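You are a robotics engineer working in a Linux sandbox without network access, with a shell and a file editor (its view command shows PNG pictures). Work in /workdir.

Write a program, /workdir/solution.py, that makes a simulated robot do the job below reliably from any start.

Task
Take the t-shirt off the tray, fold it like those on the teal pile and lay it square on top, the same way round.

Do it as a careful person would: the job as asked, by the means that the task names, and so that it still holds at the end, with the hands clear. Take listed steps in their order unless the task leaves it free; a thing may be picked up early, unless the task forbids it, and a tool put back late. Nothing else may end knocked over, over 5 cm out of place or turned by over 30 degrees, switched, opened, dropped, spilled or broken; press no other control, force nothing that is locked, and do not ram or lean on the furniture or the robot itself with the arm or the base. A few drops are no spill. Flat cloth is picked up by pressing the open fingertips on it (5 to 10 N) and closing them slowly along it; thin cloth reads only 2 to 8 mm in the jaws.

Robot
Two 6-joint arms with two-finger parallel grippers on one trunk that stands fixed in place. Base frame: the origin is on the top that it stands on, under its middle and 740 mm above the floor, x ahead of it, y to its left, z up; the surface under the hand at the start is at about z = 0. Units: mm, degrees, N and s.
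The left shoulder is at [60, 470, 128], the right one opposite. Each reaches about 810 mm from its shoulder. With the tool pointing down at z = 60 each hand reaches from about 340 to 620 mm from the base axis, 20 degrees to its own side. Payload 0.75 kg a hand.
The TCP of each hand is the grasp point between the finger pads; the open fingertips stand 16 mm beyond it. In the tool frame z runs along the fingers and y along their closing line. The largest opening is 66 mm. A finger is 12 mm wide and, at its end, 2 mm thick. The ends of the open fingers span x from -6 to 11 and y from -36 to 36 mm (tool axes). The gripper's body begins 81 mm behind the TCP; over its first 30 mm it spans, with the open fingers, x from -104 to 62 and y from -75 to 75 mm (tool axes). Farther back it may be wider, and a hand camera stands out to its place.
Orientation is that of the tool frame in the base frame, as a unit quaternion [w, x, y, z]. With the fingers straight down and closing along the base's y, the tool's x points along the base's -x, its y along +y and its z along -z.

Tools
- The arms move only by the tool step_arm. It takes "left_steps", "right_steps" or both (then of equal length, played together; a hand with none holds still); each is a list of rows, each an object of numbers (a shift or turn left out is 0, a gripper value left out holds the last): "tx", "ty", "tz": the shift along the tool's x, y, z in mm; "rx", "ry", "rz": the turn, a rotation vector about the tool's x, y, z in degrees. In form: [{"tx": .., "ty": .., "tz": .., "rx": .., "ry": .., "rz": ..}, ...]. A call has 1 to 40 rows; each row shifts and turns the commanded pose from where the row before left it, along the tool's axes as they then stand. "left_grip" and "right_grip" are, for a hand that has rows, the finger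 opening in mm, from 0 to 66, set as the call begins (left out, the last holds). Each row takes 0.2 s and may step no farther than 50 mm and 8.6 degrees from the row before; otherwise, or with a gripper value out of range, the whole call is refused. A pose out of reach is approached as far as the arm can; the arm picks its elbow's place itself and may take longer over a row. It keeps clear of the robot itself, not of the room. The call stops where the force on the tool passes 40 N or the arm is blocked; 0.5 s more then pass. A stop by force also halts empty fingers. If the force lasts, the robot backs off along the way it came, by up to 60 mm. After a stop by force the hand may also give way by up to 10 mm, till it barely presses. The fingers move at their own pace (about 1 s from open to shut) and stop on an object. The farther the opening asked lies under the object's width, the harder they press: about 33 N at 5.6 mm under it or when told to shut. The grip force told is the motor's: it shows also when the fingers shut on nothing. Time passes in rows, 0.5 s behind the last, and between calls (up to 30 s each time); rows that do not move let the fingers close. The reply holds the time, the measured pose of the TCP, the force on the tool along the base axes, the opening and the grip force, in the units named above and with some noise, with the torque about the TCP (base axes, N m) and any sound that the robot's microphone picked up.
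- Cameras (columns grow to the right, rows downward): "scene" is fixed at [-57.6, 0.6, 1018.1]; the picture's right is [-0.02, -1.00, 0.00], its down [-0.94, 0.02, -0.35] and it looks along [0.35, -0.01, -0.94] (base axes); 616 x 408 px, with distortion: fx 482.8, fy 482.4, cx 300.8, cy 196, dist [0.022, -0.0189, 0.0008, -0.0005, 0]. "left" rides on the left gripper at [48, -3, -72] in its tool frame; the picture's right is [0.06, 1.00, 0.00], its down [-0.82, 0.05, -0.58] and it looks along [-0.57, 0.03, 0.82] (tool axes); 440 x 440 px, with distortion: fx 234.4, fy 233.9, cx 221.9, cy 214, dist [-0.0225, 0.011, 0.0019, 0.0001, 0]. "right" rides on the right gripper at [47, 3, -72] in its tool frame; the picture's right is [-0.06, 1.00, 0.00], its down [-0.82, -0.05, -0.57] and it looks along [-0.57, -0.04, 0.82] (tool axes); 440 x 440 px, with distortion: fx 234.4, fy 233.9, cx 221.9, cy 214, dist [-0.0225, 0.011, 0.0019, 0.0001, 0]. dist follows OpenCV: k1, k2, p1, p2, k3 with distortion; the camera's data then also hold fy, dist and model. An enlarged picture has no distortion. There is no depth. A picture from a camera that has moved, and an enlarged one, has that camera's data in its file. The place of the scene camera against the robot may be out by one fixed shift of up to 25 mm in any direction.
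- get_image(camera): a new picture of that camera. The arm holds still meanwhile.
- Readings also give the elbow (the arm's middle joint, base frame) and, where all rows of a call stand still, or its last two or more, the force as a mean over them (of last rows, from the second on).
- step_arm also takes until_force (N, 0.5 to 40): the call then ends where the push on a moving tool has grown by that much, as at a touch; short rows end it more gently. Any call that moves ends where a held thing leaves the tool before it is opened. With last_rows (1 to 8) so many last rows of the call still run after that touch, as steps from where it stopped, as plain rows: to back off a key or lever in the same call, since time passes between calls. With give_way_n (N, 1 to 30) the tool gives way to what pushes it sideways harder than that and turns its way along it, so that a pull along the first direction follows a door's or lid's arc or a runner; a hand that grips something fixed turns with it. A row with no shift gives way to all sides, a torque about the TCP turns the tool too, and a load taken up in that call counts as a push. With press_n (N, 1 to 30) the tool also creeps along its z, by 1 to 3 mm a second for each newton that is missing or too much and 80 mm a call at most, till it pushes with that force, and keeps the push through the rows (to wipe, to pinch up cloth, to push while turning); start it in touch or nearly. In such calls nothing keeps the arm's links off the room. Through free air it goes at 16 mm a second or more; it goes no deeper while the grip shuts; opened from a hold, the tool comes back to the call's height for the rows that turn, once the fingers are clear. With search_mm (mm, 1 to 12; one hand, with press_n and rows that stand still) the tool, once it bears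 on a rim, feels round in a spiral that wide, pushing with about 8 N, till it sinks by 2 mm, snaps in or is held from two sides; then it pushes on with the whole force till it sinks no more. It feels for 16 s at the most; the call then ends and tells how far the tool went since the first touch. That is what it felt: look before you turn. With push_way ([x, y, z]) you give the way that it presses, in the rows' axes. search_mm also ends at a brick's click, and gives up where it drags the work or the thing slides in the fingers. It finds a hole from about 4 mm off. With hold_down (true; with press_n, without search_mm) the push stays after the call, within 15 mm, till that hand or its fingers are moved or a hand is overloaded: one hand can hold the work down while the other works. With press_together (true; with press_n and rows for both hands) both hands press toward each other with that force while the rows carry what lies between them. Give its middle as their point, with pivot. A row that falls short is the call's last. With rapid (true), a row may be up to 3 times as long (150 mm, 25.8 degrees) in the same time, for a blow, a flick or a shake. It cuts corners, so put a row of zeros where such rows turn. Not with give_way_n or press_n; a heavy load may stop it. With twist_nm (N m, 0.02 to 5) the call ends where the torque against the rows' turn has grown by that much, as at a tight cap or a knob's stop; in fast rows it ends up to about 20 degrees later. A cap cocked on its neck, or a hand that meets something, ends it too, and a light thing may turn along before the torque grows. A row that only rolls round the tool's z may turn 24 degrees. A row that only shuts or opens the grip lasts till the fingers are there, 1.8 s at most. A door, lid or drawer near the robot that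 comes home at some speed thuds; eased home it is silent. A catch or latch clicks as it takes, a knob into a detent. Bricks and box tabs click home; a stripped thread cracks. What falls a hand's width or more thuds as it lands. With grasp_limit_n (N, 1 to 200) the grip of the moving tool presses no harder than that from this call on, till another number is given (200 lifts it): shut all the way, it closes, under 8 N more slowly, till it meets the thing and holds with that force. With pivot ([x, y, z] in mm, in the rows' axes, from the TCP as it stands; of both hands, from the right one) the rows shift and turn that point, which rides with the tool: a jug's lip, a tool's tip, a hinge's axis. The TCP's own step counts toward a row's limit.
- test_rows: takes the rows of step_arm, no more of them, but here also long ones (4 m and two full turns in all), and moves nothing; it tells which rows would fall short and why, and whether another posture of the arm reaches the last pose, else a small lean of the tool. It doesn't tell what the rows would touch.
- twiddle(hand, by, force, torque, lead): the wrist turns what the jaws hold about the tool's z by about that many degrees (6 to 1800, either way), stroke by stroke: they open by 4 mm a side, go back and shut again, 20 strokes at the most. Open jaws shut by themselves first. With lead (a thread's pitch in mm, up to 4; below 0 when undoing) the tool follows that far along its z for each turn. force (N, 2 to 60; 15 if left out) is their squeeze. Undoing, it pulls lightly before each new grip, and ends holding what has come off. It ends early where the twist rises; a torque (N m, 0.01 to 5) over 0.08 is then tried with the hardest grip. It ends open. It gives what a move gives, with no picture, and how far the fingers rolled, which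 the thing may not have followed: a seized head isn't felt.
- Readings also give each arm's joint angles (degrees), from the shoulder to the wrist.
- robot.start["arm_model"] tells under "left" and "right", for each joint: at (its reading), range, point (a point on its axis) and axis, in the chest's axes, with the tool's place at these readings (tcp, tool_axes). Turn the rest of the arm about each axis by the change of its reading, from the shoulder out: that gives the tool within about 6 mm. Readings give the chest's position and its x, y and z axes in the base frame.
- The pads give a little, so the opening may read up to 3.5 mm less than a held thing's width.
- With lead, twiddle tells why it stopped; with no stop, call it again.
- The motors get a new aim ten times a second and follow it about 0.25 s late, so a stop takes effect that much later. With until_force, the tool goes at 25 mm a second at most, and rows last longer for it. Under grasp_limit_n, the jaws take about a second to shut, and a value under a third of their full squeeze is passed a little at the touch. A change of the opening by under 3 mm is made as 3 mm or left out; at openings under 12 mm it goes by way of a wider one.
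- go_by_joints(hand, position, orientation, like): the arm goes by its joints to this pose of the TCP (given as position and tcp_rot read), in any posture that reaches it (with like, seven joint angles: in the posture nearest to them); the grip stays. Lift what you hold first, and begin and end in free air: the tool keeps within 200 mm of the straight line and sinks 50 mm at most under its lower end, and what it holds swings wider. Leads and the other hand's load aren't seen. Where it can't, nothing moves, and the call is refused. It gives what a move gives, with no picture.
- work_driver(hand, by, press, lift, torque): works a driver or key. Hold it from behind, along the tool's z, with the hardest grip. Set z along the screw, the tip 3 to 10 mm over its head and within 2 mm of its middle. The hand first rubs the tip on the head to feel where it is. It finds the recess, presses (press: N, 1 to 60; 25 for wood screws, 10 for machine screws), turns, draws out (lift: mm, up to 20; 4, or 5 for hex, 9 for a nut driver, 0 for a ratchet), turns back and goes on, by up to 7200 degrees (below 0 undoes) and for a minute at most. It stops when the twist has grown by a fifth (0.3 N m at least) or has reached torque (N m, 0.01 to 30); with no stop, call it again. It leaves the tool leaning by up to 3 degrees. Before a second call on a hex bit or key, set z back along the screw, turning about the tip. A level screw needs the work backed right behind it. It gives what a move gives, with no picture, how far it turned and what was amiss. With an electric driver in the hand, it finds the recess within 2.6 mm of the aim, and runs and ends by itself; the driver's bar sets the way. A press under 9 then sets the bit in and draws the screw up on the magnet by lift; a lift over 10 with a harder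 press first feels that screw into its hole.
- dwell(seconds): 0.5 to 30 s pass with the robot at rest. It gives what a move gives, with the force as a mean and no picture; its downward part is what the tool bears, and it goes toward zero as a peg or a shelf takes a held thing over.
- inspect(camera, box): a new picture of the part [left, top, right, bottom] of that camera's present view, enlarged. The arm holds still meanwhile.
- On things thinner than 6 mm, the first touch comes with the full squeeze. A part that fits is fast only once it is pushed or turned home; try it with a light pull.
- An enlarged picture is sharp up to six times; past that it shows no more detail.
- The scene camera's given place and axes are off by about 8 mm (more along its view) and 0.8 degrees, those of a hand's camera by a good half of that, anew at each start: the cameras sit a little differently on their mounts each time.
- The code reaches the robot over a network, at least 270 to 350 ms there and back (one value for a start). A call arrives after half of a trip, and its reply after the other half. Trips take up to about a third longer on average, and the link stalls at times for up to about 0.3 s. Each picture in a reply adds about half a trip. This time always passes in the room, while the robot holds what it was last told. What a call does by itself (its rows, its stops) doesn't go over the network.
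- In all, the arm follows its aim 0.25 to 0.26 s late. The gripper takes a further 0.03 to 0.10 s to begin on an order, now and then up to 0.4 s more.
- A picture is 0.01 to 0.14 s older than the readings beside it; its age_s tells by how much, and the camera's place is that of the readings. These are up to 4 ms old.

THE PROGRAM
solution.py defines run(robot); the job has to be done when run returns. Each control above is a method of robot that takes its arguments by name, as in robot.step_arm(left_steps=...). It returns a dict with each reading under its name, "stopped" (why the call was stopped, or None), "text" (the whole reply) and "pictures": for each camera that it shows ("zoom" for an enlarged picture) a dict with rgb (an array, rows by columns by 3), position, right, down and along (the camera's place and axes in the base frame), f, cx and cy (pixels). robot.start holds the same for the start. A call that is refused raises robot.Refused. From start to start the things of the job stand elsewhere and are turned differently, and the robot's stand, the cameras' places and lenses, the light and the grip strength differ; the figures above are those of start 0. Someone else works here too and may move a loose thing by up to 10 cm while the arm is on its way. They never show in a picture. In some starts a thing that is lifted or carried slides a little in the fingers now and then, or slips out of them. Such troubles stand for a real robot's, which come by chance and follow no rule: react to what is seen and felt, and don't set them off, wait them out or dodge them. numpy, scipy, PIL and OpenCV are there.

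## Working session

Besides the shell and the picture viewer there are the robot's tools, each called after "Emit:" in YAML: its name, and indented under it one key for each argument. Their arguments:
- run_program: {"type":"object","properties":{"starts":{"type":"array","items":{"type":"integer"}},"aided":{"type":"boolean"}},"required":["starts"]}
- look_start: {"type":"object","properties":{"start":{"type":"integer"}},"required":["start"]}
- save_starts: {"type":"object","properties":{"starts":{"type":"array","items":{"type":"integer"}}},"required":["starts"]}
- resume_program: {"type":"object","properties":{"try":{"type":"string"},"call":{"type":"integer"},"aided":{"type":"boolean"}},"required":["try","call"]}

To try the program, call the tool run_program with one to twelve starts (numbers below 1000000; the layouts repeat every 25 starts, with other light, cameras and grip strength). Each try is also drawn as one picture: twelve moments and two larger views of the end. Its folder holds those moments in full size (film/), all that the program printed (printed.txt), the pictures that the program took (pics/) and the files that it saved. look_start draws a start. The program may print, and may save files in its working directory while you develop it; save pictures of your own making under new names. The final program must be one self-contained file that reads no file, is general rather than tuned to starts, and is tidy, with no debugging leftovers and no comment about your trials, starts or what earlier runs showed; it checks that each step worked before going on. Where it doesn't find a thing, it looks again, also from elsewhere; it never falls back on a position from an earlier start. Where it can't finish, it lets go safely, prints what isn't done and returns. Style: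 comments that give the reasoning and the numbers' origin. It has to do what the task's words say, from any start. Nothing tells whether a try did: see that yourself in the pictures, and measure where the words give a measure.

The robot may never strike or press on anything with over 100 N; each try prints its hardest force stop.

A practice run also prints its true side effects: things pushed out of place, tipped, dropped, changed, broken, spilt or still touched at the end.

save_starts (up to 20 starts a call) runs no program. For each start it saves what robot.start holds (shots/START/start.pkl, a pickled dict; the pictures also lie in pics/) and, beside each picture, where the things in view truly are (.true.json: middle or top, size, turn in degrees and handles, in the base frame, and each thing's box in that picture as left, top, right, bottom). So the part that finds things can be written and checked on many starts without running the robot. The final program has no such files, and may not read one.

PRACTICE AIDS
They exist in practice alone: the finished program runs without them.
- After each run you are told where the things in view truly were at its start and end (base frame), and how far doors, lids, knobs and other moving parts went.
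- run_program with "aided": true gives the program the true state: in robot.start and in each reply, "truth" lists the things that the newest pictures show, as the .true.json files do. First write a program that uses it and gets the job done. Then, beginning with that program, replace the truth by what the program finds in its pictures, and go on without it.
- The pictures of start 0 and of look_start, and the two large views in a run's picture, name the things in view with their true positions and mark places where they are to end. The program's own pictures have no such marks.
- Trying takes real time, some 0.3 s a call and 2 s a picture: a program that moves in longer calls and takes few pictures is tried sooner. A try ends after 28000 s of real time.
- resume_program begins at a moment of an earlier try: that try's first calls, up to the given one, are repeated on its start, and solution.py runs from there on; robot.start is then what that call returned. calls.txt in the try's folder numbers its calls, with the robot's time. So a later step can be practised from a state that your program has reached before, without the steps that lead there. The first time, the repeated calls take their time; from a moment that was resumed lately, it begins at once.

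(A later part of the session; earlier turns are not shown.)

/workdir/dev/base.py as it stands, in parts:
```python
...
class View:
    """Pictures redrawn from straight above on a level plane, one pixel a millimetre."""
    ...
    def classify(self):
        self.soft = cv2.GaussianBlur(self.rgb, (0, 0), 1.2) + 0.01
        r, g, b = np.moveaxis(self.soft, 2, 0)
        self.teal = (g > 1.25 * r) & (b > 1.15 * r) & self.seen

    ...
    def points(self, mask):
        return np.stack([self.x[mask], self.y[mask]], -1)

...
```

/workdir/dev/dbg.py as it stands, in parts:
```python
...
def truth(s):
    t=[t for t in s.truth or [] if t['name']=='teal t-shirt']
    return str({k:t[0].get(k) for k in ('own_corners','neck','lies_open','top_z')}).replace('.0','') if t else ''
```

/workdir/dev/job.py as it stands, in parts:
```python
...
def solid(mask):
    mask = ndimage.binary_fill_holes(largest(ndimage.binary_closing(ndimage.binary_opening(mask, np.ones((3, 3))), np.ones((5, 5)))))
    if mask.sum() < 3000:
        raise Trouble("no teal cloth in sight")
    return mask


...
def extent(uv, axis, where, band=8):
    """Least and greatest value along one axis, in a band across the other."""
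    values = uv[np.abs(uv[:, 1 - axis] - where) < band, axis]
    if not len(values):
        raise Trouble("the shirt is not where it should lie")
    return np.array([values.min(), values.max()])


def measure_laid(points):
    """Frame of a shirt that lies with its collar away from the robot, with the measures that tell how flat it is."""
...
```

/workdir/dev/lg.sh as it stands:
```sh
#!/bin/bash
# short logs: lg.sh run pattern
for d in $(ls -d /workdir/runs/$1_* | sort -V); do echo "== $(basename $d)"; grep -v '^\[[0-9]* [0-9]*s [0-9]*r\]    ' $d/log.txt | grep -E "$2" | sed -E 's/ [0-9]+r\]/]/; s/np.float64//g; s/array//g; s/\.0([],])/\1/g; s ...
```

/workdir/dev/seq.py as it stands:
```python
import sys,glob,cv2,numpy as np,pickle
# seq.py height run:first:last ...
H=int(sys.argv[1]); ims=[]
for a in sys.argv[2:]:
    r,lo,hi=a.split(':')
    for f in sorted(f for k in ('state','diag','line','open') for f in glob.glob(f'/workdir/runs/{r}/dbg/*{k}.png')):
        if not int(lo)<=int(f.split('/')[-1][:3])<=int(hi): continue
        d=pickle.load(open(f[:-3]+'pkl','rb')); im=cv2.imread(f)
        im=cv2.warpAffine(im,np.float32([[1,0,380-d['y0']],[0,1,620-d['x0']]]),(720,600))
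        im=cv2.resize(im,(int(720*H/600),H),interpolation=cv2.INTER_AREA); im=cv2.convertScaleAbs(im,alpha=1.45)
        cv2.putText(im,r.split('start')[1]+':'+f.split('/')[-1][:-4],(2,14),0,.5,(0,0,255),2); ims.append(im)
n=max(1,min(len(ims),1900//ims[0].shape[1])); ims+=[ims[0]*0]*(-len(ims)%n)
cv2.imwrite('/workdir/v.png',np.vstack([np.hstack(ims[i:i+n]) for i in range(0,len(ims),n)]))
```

```bash
cd /workdir; cat > dev/pk.py <<'E'
import sys; sys.path.insert(0,'/workdir/dev')
import pickle,numpy as np,glob
from job import *
np.set_printoptions(precision=0,suppress=True,linewidth=220)
def load(f):
    d=pickle.load(open(f,'rb')); v=View.__new__(View); v.rgb=d['rgb'].astype('f'); v.x0,v.y0=d['x0'],d['y0']; H,W=v.rgb.shape[:2]
    v.x,v.y=np.meshgrid(v.x0-np.arange(H),v.y0-np.arange(W),indexing='ij'); v.seen=v.rgb.max(2)>0; v.classify()
    t=[t for t in d['truth'] or [] if t['name']=='teal t-shirt']; v.truth=t[0] if t else None
    return v
E
python3 - <<'E'
import sys; sys.path.insert(0,'dev')
from pk import *
for run in sorted(glob.glob('runs/03[01]_*')):
    out=[]
    for f in sorted(glob.glob(run+'/dbg/*side.pkl')):
        v=load(f); m=solid(v.teal); p=v.points(m); a=m.sum()
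        try:
            w=np.ptp(extent(p,1,250,2))
            if a>150000: sh=measure_laid(p); tag='\n   flat'
            else: tag='half' if w>240 else 'strip'
            uv=sh.uv(p); n=sh.uv(v.truth['neck'][:2])
            top=uv[:,0].min(); tips=[uv[uv[:,1]*s>15] for s in (1,-1)]; tips=[t[t[:,0]<t[:,0].min()+3].mean(0) for t in tips]
            e=extent(uv,1,60)
            if (v.soft.max(2)<0.3*np.median(v.soft[m][:,1])*2).sum()>6000: continue
            out.append(f"{tag} neck {n[1]:.0f} tips {tips[0][1]:.0f} {tips[1][1]:.0f} top {e}")
        except Exception as e: pass
    print(run[5:],*out,sep=' | ')
E
```

```text
030_start10
030_start11 | strip neck -0 tips 49 -57 top [-102.  116.]
030_start15
030_start2 | strip neck 11 tips 61 -45 top [-94. 108.]
030_start21
030_start25
030_start4
030_start5 | strip neck -10 tips 47 -61 top [-94.  98.]
030_start6
030_start8
030_start82
030_start9 | half neck -5 tips 48 -54 top [-105.  185.] | strip neck 9 tips 66 -42 top [-93. 119.]
031_start112
031_start113 | strip neck 1 tips 54 -54 top [-92. 116.]
031_start114
031_start115
031_start116
031_start117
031_start118
031_start119
031_start120 | strip neck 23 tips 70 -25 top [-73. 126.] | strip neck 0 tips 49 -57 top [-97. 121.]
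031_start121 | 
   flat neck 6 tips 51 -52 top [-197.  202.] | half neck -4 tips 42 -63 top [-105.  191.] | strip neck 5 tips 43 -54 top [-99. 115.] | strip neck 5 tips 43 -54 top [-99. 115.] | 
   flat neck 9 tips 65 -46 top [-217.  207.] | half neck -1 tips 47 -59 top [-111.  195.] | strip neck 8 tips 72 -50 top [-105.  109.]
031_start122
031_start123
```

```bash
cd /workdir; python3 - <<'E'
import sys; sys.path.insert(0,'dev')
from pk import *
for run in sorted(glob.glob('runs/03[01]_*')):
    out=[]; last=None
    for f in sorted(glob.glob(run+'/dbg/*side.pkl')):
        v=load(f); m=solid(v.teal); p=v.points(m); a=m.sum()
        s=v.soft; grey=(s.max(2)-s.min(2)<0.3*s.max(2))&(v.x<500)&(v.x>120)&(abs(v.y+50)<250)&v.seen
        if grey.sum()>15000: continue
        try:
            w=np.ptp(extent(p,1,250,2))
            if w>320: sh=measure_laid(p); tag='\n   flat'
            else: tag='half' if w>240 else 'strip'
            if tag==last: continue
            last=tag
            uv=sh.uv(p); n=sh.uv(v.truth['neck'][:2])
            top=uv[:,0].min(); tips=[uv[uv[:,1]*s>15] for s in (1,-1)]; tips=[t[t[:,0]<t[:,0].min()+3].mean(0) for t in tips]
            e=extent(uv,1,60)
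            out.append(f"{tag} neck {n[1]:.0f} tips {(tips[0][1]+tips[1][1])/2:.0f}"+(f" top {e} off {n[1]-e.mean():.0f} mid {extent(uv,1,240)}" if tag=='strip' else ''))
        except Exception as e: pass
    if out: print(run[5:],*out,sep=' | ')
E
```

```text
030_start10 | 
   flat neck -4 tips -5 | half neck -16 tips -15 | strip neck -10 tips -8 top [-105.  103.] off -10 mid [-101.   96.]
030_start11 | 
   flat neck 4 tips -2 | half neck -0 tips -5 | strip neck -0 tips -4 top [-102.  116.] off -7 mid [-109.  120.]
030_start2 | 
   flat neck 4 tips -1 | half neck 2 tips -2 | strip neck 11 tips 8 top [-94. 108.] off 4 mid [-102.   99.]
030_start5 | 
   flat neck -5 tips -3 | half neck -14 tips -11 | strip neck -10 tips -7 top [-94.  98.] off -12 mid [-102.   94.]
030_start6 | 
   flat neck -1 tips -5 | half neck -18 tips -20 | strip neck -13 tips -13 top [-106.  120.] off -20 mid [-100.  103.]
030_start82 | 
   flat neck -7 tips -13 | half neck -15 tips -19 | strip neck -5 tips -9 top [-106.  114.] off -9 mid [-105.  104.]
030_start9 | 
   flat neck 1 tips 1 | half neck -5 tips -3 | strip neck 9 tips 12 top [-93. 119.] off -4 mid [-109.  114.]
031_start112 | 
   flat neck 1 tips -5 | half neck -7 tips -11 | strip neck 2 tips 0 top [-98. 110.] off -5 mid [-100.  103.]
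031_start113 | 
   flat neck 2 tips -3 | half neck -12 tips -15 | strip neck 1 tips 0 top [-92. 116.] off -11 mid [-99. 104.] | 
   flat neck 11 tips 3
031_start114 | 
   flat neck 5 tips -3 | half neck -8 tips -14 | strip neck 2 tips -1 top [-99. 125.] off -10 mid [-103.  100.] | 
   flat neck 4 tips -4 | half neck -5 tips -11 | strip neck 1 tips -3 top [-101.  123.] off -10 mid [-101.  107.]
031_start115 | 
   flat neck 8 tips 5 | half neck -3 tips -7 | strip neck -2 tips -20 top [-113.   76.] off 16 mid [-109.   83.]
031_start116 | 
   flat neck 11 tips 3 | half neck -6 tips -13 | strip neck -2 tips -8 top [-102.  110.] off -5 mid [-97. 105.]
031_start117 | 
   flat neck -3 tips -4 | half neck -11 tips -12 | strip neck -2 tips -3 top [-102.  120.] off -11 mid [-101.  100.] | 
   flat neck 3 tips -3 | half neck -5 tips -10 | strip neck 2 tips -2 top [-99. 115.] off -6 mid [-100.  105.]
031_start118 | 
   flat neck 4 tips 2 | half neck -2 tips -3 | strip neck 8 tips 8 top [-94. 123.] off -7 mid [-102.  108.]
031_start119 | 
   flat neck 6 tips 6 | half neck -9 tips -11 | strip neck 0 tips -3 top [-103.  116.] off -7 mid [-97. 107.] | 
   flat neck 7 tips 4
031_start120 | 
   flat neck 3 tips -3 | half neck 9 tips 7 | strip neck 23 tips 23 top [-73. 126.] off -4 mid [-86. 112.] | 
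   flat neck -4 tips -10 | half neck -15 tips -19 | strip neck 0 tips -4 top [-97. 121.] off -12 mid [-98. 109.]
031_start121 | 
   flat neck 6 tips -1 | half neck -4 tips -11 | strip neck 5 tips -6 top [-99. 115.] off -3 mid [-97. 102.] | 
   flat neck 9 tips 10 | half neck -1 tips -6 | strip neck 8 tips 11 top [-105.  109.] off 6 mid [-102.  104.]
031_start122 | 
   flat neck -6 tips -5 | half neck -14 tips -12 | strip neck -12 tips 9 top [-103.   88.] off -4 mid [-102.   91.]
031_start123 | 
   flat neck 7 tips 0 | half neck -1 tips -7 | strip neck -23 tips -26 top [-123.   43.] off 17 mid [-111.   65.]
```

```bash
cd /workdir; python3 - <<'E'
import re,glob,numpy as np
for run in sorted(glob.glob('runs/03[01]_*')):
    L=[l for l in open(run+'/log.txt') if 'aligned' not in l]
    for i,l in enumerate(L):
        if '] judge' in l:
            mv=[x for x in L[i-14:i] if re.search(r'\]    l \[.* r \[',x)][-7:-2]
            print(run[5:],re.sub(r'.*judge','',l).strip()[:44],[re.sub(r'.*footprint','',x).strip()[:20] for x in L[:i] if 'footprint' in x][-2])
            print('    ',' | '.join(' '.join(str(np.array(g.split(),float).round().astype(int)) for g in re.findall(r'[lr] \[([^\]]*)\]',x.split('r]')[1])) for x in mv[:4]))
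E
```

```text
030_start10 [41.2  3.9] 3345 [81.2 -5.8] 873 [-118.  -10 [320.  202.5] 0.0 [2
     [330  24  12] [ 331 -118   12] | [406  22 311] [ 399 -118  331] | [186 277 261] [183 132 240] | [412 276  65] [408 132  64]
030_start11 [24.1 16.8] 3085 [64.5 11.6] 797 [-121.5 -11 [302.5 196.5] 0.0 [2
     [318  11  10] [ 307 -129   10] | [387   9 310] [ 383 -134  332] | [168 272 260] [166 127 238] | [396 270  65] [394 122  64]
030_start2 [56.8  7.9] 2920 [97.1  1.9] 906 [-119.5 -11 [316.8 208.9] 1.2 [2
     [326  30  14] [ 329 -116   14] | [404  25 311] [ 398 -119  332] | [159 278 262] [162 132 247] | [405 283  65] [406 136  65]
030_start5 [64.3 -2.8] 2602 [99.7 -1.7] 715 [-117.4 -11 [309.7 195.4] -0.8 [
     [327  19  13] [ 334 -122   14] | [405  15 310] [ 402 -124  330] | [156 270 260] [156 128 237] | [402 267  66] [398 122  64]
030_start82 [45.7  8.4] 2730 [79.1 -5. ] 545 [-117.2 -13 [312.1 227. ] 0.5 [2
     [343  41  12] [ 322 -102   16] | [406  36 307] [ 401 -101  330] | [153 298 264] [152 150 257] | [402 299  66] [401 155  62]
030_start9 [52.2 26.4] 3255 [85.9  9.8] 645 [-121.2 -11 [309.3 203.7] 1.5 [2
     [329  16  14] [ 326 -130   12] | [401  11 308] [ 397 -129  331] | [173 275 260] [179 130 241] | [399 280  66] [406 131  57]
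031_start113 collar [-89.7  29.4] slant -7.5 spacing 56.8 [321.5 186.8] 1.5 [2
     [336  14  15] [ 330 -131   18] | [406  11 307] [ 401 -131  330] | [169 257 262] [172 114 237] | [409 263  66] [408 118  70]
031_start114 collar [-101.     5.2] slant 2.2 spacing 55. [302. 207.] 0.0 [230
     [324  19  11] [ 319 -122   18] | [395  18 312] [ 392 -126  333] | [160 280 260] [160 135 246] | [392 279  65] [391 136  69]
031_start116 collar [-103.2   18.2] slant -5.3 spacing 56 [306.5 191. ] 0.0 [2
     [327  10   9] [ 312 -131   15] | [393   8 311] [ 390 -133  329] | [156 265 260] [154 123 234] | [401 264  67] [394 123  68]
031_start117 collar [-95.9   6.4] slant 0.1 spacing 54.7  [313.8 202.2] 0.8 [2
     [327  20  11] [ 317 -126   15] | [397  15 308] [ 393 -127  331] | [162 274 262] [166 129 243] | [404 275  65] [403 131  67]
031_start117 collar [-104.6   -5. ] slant 4.7 spacing 51. [310.1 196.8] 1.5 [2
     [312  16  12] [ 316 -131   16] | [388   9 309] [ 384 -133  331] | [156 266 261] [162 122 236] | [398 272  66] [400 127  66]
031_start118 collar [-110.9    7. ] slant 0.9 spacing 55. [330.9 198.2] 2.4 [2
     [315  15  13] [ 312 -126   14] | [386  13 311] [ 384 -129  332] | [188 266 262] [195 120 240] | [418 276  66] [426 132  62]
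031_start120 collar [-101.4   20.7] slant -3.4 spacing 56 [322.3 193. ] 0.8 [2
     [319  13  11] [ 308 -128   12] | [386   9 307] [ 383 -131  332] | [170 263 262] [172 120 238] | [411 267  67] [413 122  66]
031_start121 collar [-121.9   -3.4] slant 0.8 spacing 56. [318.8 199.8] 2.0 [2
     [324  16  13] [ 318 -125   14] | [398  15 312] [ 392 -125  332] | [165 268 262] [169 124 234] | [408 276  64] [406 132  67]
```

```bash
cd /workdir; python3 dev/seq.py 205 031_start115:118:300 031_start122:115:300 031_start121:110:275; dev/lg.sh 031 'flatten|TROUBLE sp|diag|ROUND|laid' | sed -E "s/flatten \[.*'(\w+)'\]/flatten ..\1/" | awk '/==/{p=($2~/115|122/); if(p)print; r=0; next} /ROUND 1/{r=1} p&&r' | cut -c1-80
```

```text
== 031_start115
[119 308s] ROUND 1
[121 308s] flatten [] 85190 print 0
[132 347s] diag right sleeves
[142 374s] flatten ..sleeves 68754 print 0
[153 421s] diag right sleeves
[164 454s] flatten ..sleeves 124774 print 1294
[175 497s] diag right diagonal
[181 517s] TROUBLE spread_out stopped in row 17 (left hand): the held thing left
[188 533s] flatten ..missed 52858 print 0
[193 552s] TROUBLE spread_out the cloth is out of reach
[200 568s] flatten ..missed 42511 print 143
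[209 596s] flatten ..moved 37804 print 142
[221 643s] diag None None
[225 650s] flatten ..shaken 121019 print 0
[235 679s] flatten ..hem 155313 print 4070
[247 724s] diag left sleeves
[253 742s] TROUBLE spread_out stopped in row 13 (right hand): the held thing lef
== 031_start122
[116 306s] ROUND 1
[118 306s] flatten [] 44686 print 0
[123 325s] TROUBLE spread_out the cloth is out of reach
[130 340s] flatten ..missed 45653 print 1747
[141 378s] diag right hem
[153 411s] flatten ..hem 133616 print 3884
[165 456s] diag right hem
[172 480s] TROUBLE spread_out stopped in row 17 (right hand): the held thing lef
[179 495s] flatten ..missed 39714 print 142
[184 514s] TROUBLE spread_out the cloth is out of reach
[191 529s] flatten ..missed 41826 print 0
[200 554s] flatten ..moved 39316 print 0
[211 596s] diag right hem
[223 628s] flatten ..hem 153747 print 3821
[235 673s] diag right hem
[248 707s] flatten ..hem 143711 print 0
[248 707s] laid [518.5 -29.8] -174.1 [425.2 438.5 447.3] 179 200 5
[259 748s] diag left sleeves
```

View /workdir/v.png

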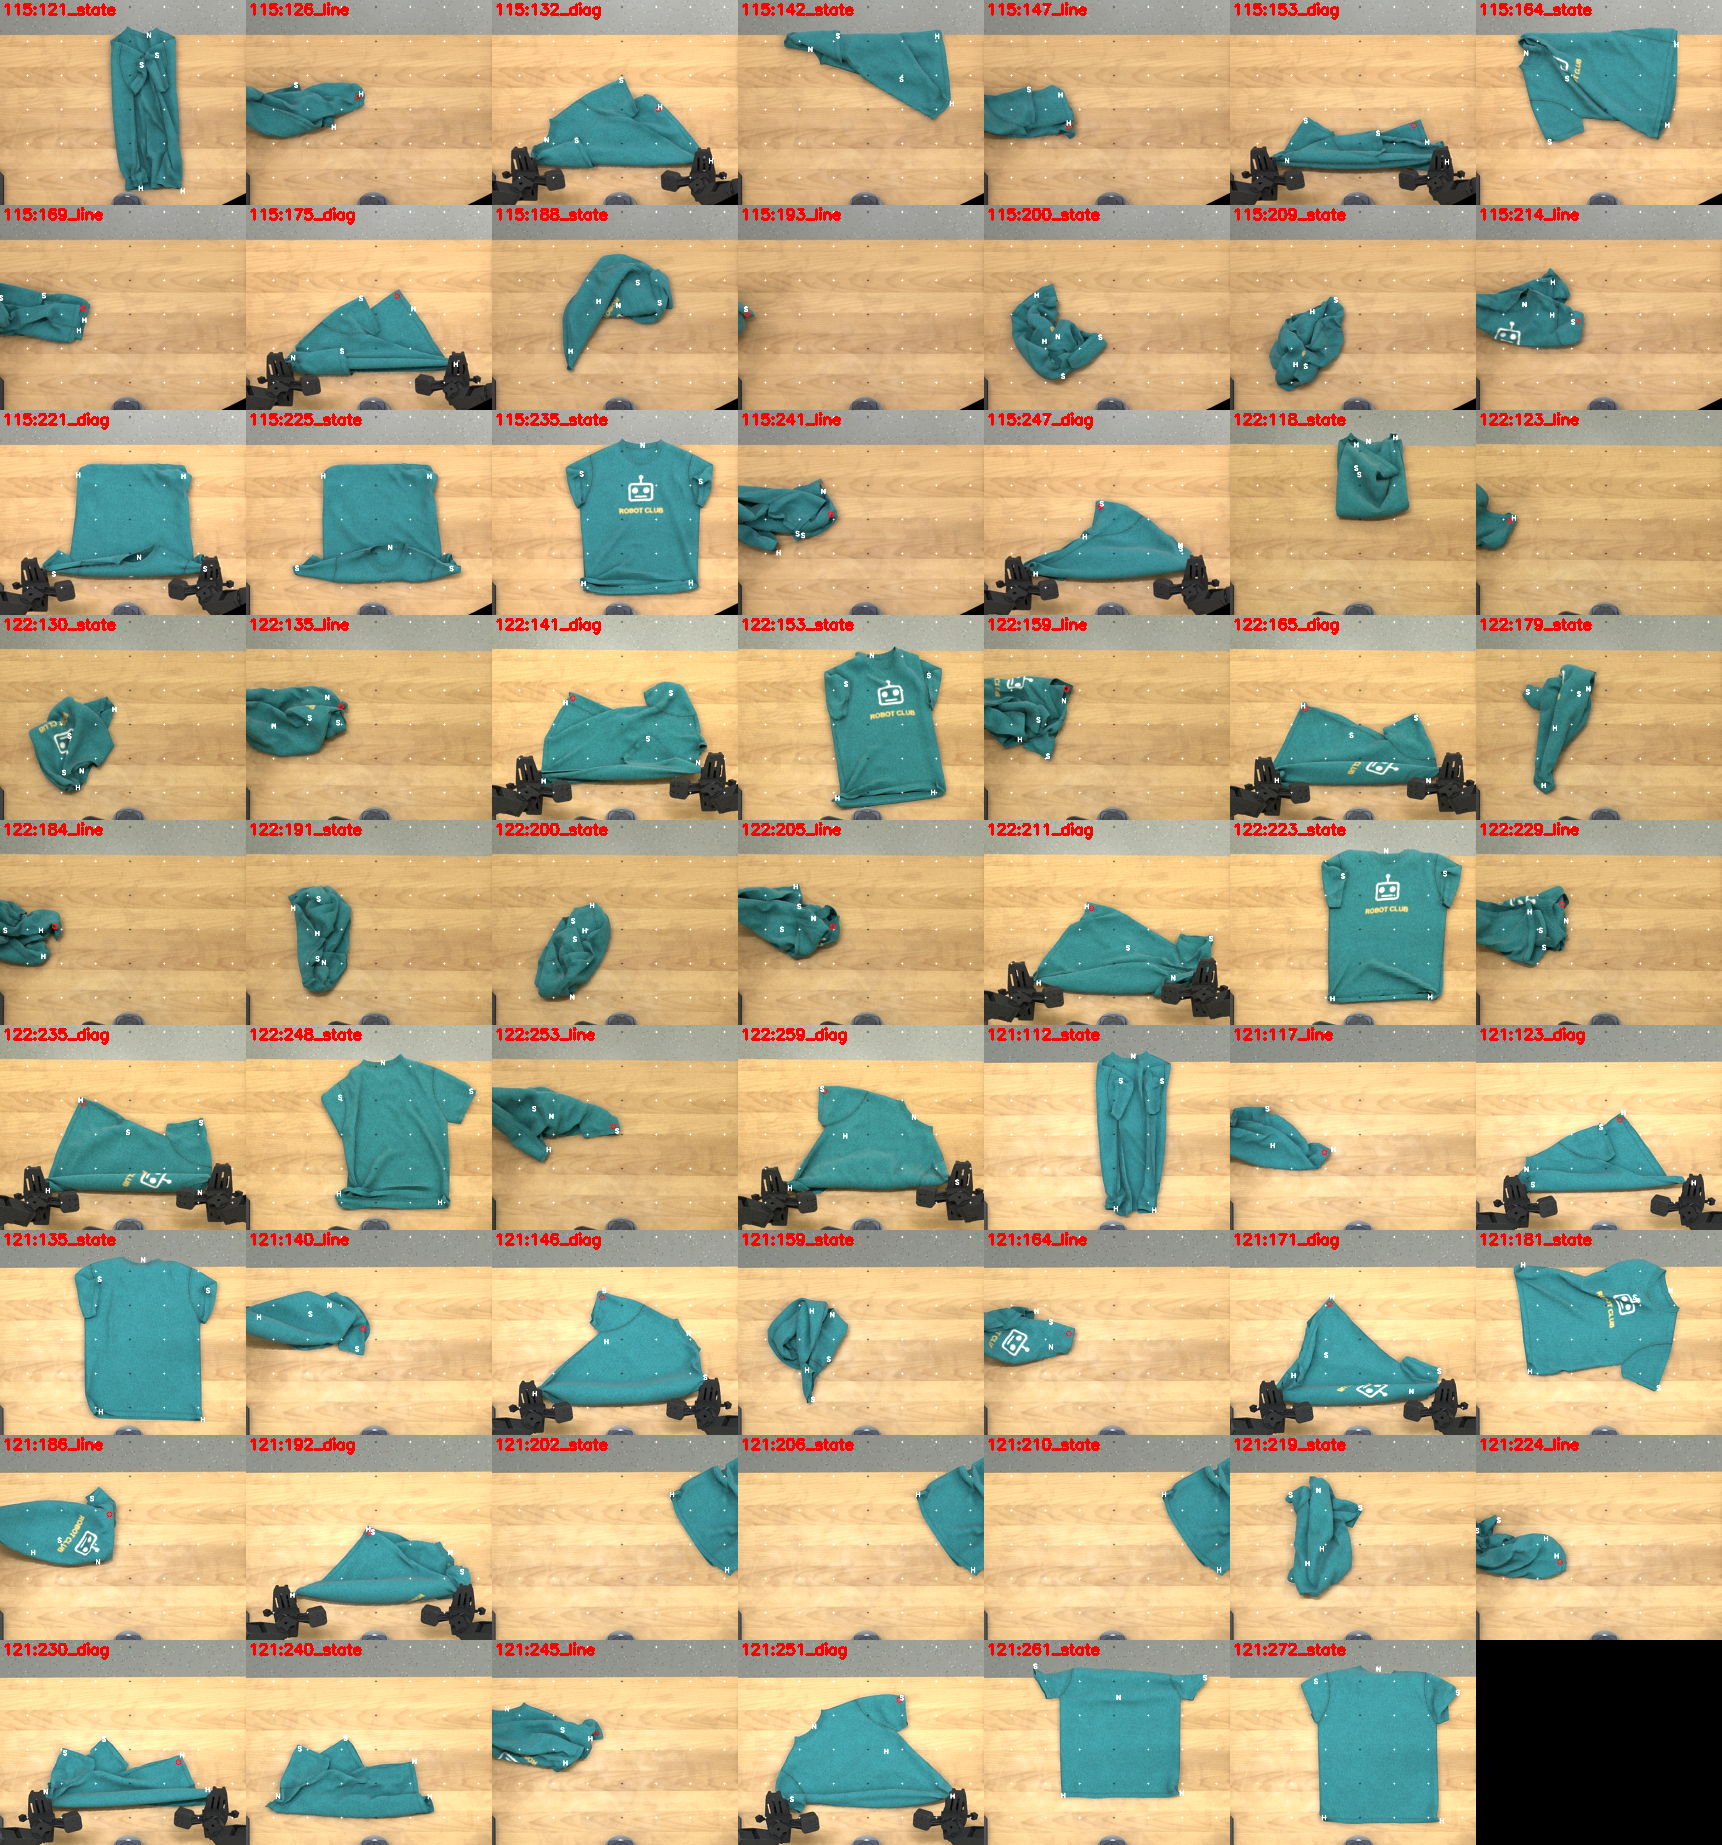

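```bash
cd /workdir; python3 dev/seq.py 190 031_start113:0:127 031_start116:0:146 031_start118:0:121 031_start119:0:136 031_start117:0:104; dev/lg.sh 031 'laid|ROUND 1' | awk '/==/{print; r=0; next} /ROUND 1/{r=1} !r' | cut -c1-80 | tr '\n' ' ' | sed 's/== /\n/g'
```

```text
031_start112 [85 226s] laid [560.8 -66.9] 178.8 [474. 477. 482.1] 347 219 1 
031_start113 [105 285s] laid [563.3 -51.9] 179.9 [490.5 478.3 473.1] 349 237 3 [126 346s] laid [565.8 -49.4] -179.7 [482.1 484.8 483.4] 347 229 0 
031_start114 [90 238s] laid [555.6 -41.9] -179.0 [485.4 483.7 473. ] 350 230 7 
031_start115 [92 241s] laid [556.6 -56.6] 180.0 [480.6 482.6 483.6] 343 223 4 
031_start116 [92 243s] laid [549.4 4.3] -172.4 [456.9 469.7 480. ] 303 187 16 [125 357s] laid [554.6 -53.1] -179.9 [475.4 464.6 456.9] 346 226 5 [145 417s] laid [553.6 -57.2] 179.2 [471.6 472.7 469.9] 345 223 2 
031_start117 [103 289s] laid [558.4 -54.5] 179.9 [476.6 471.5 469.3] 346 222 1 
031_start118 [88 219s] laid [ 502.9 -123.3] 170.8 [447.3 420.5 411.1] 85 183 17 [120 324s] laid [551.4 -46.7] -179.0 [468.3 473.4 465.7] 340 211 1 
031_start119 [83 214s] laid [551.6 -47.7] -179.5 [461.4 461.7 458. ] 343 217 1 [103 279s] laid [550.6 -34.7] -177.4 [459.2 466.4 465.7] 347 220 2 [135 386s] laid [555.4 -57.5] 179.9 [475.7 472.5 484.2] 350 227 0 
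031_start120 [83 218s] laid [555.4 -45.4] -178.7 [479.2 474.5 475. ] 340 212 6 
031_start121 [83 216s] laid [557.3 -50.9] 179.9 [469.6 472.3 473. ] 346 212 0 
031_start122 [83 211s] laid [564.6 -35.2] -177.7 [478.1 482.3 487.4] 352 221 12 
031_start123 [82 209s] laid [558.6 -56.3] 179.1 [478.9 476.6 478.5] 345 218 3 
```

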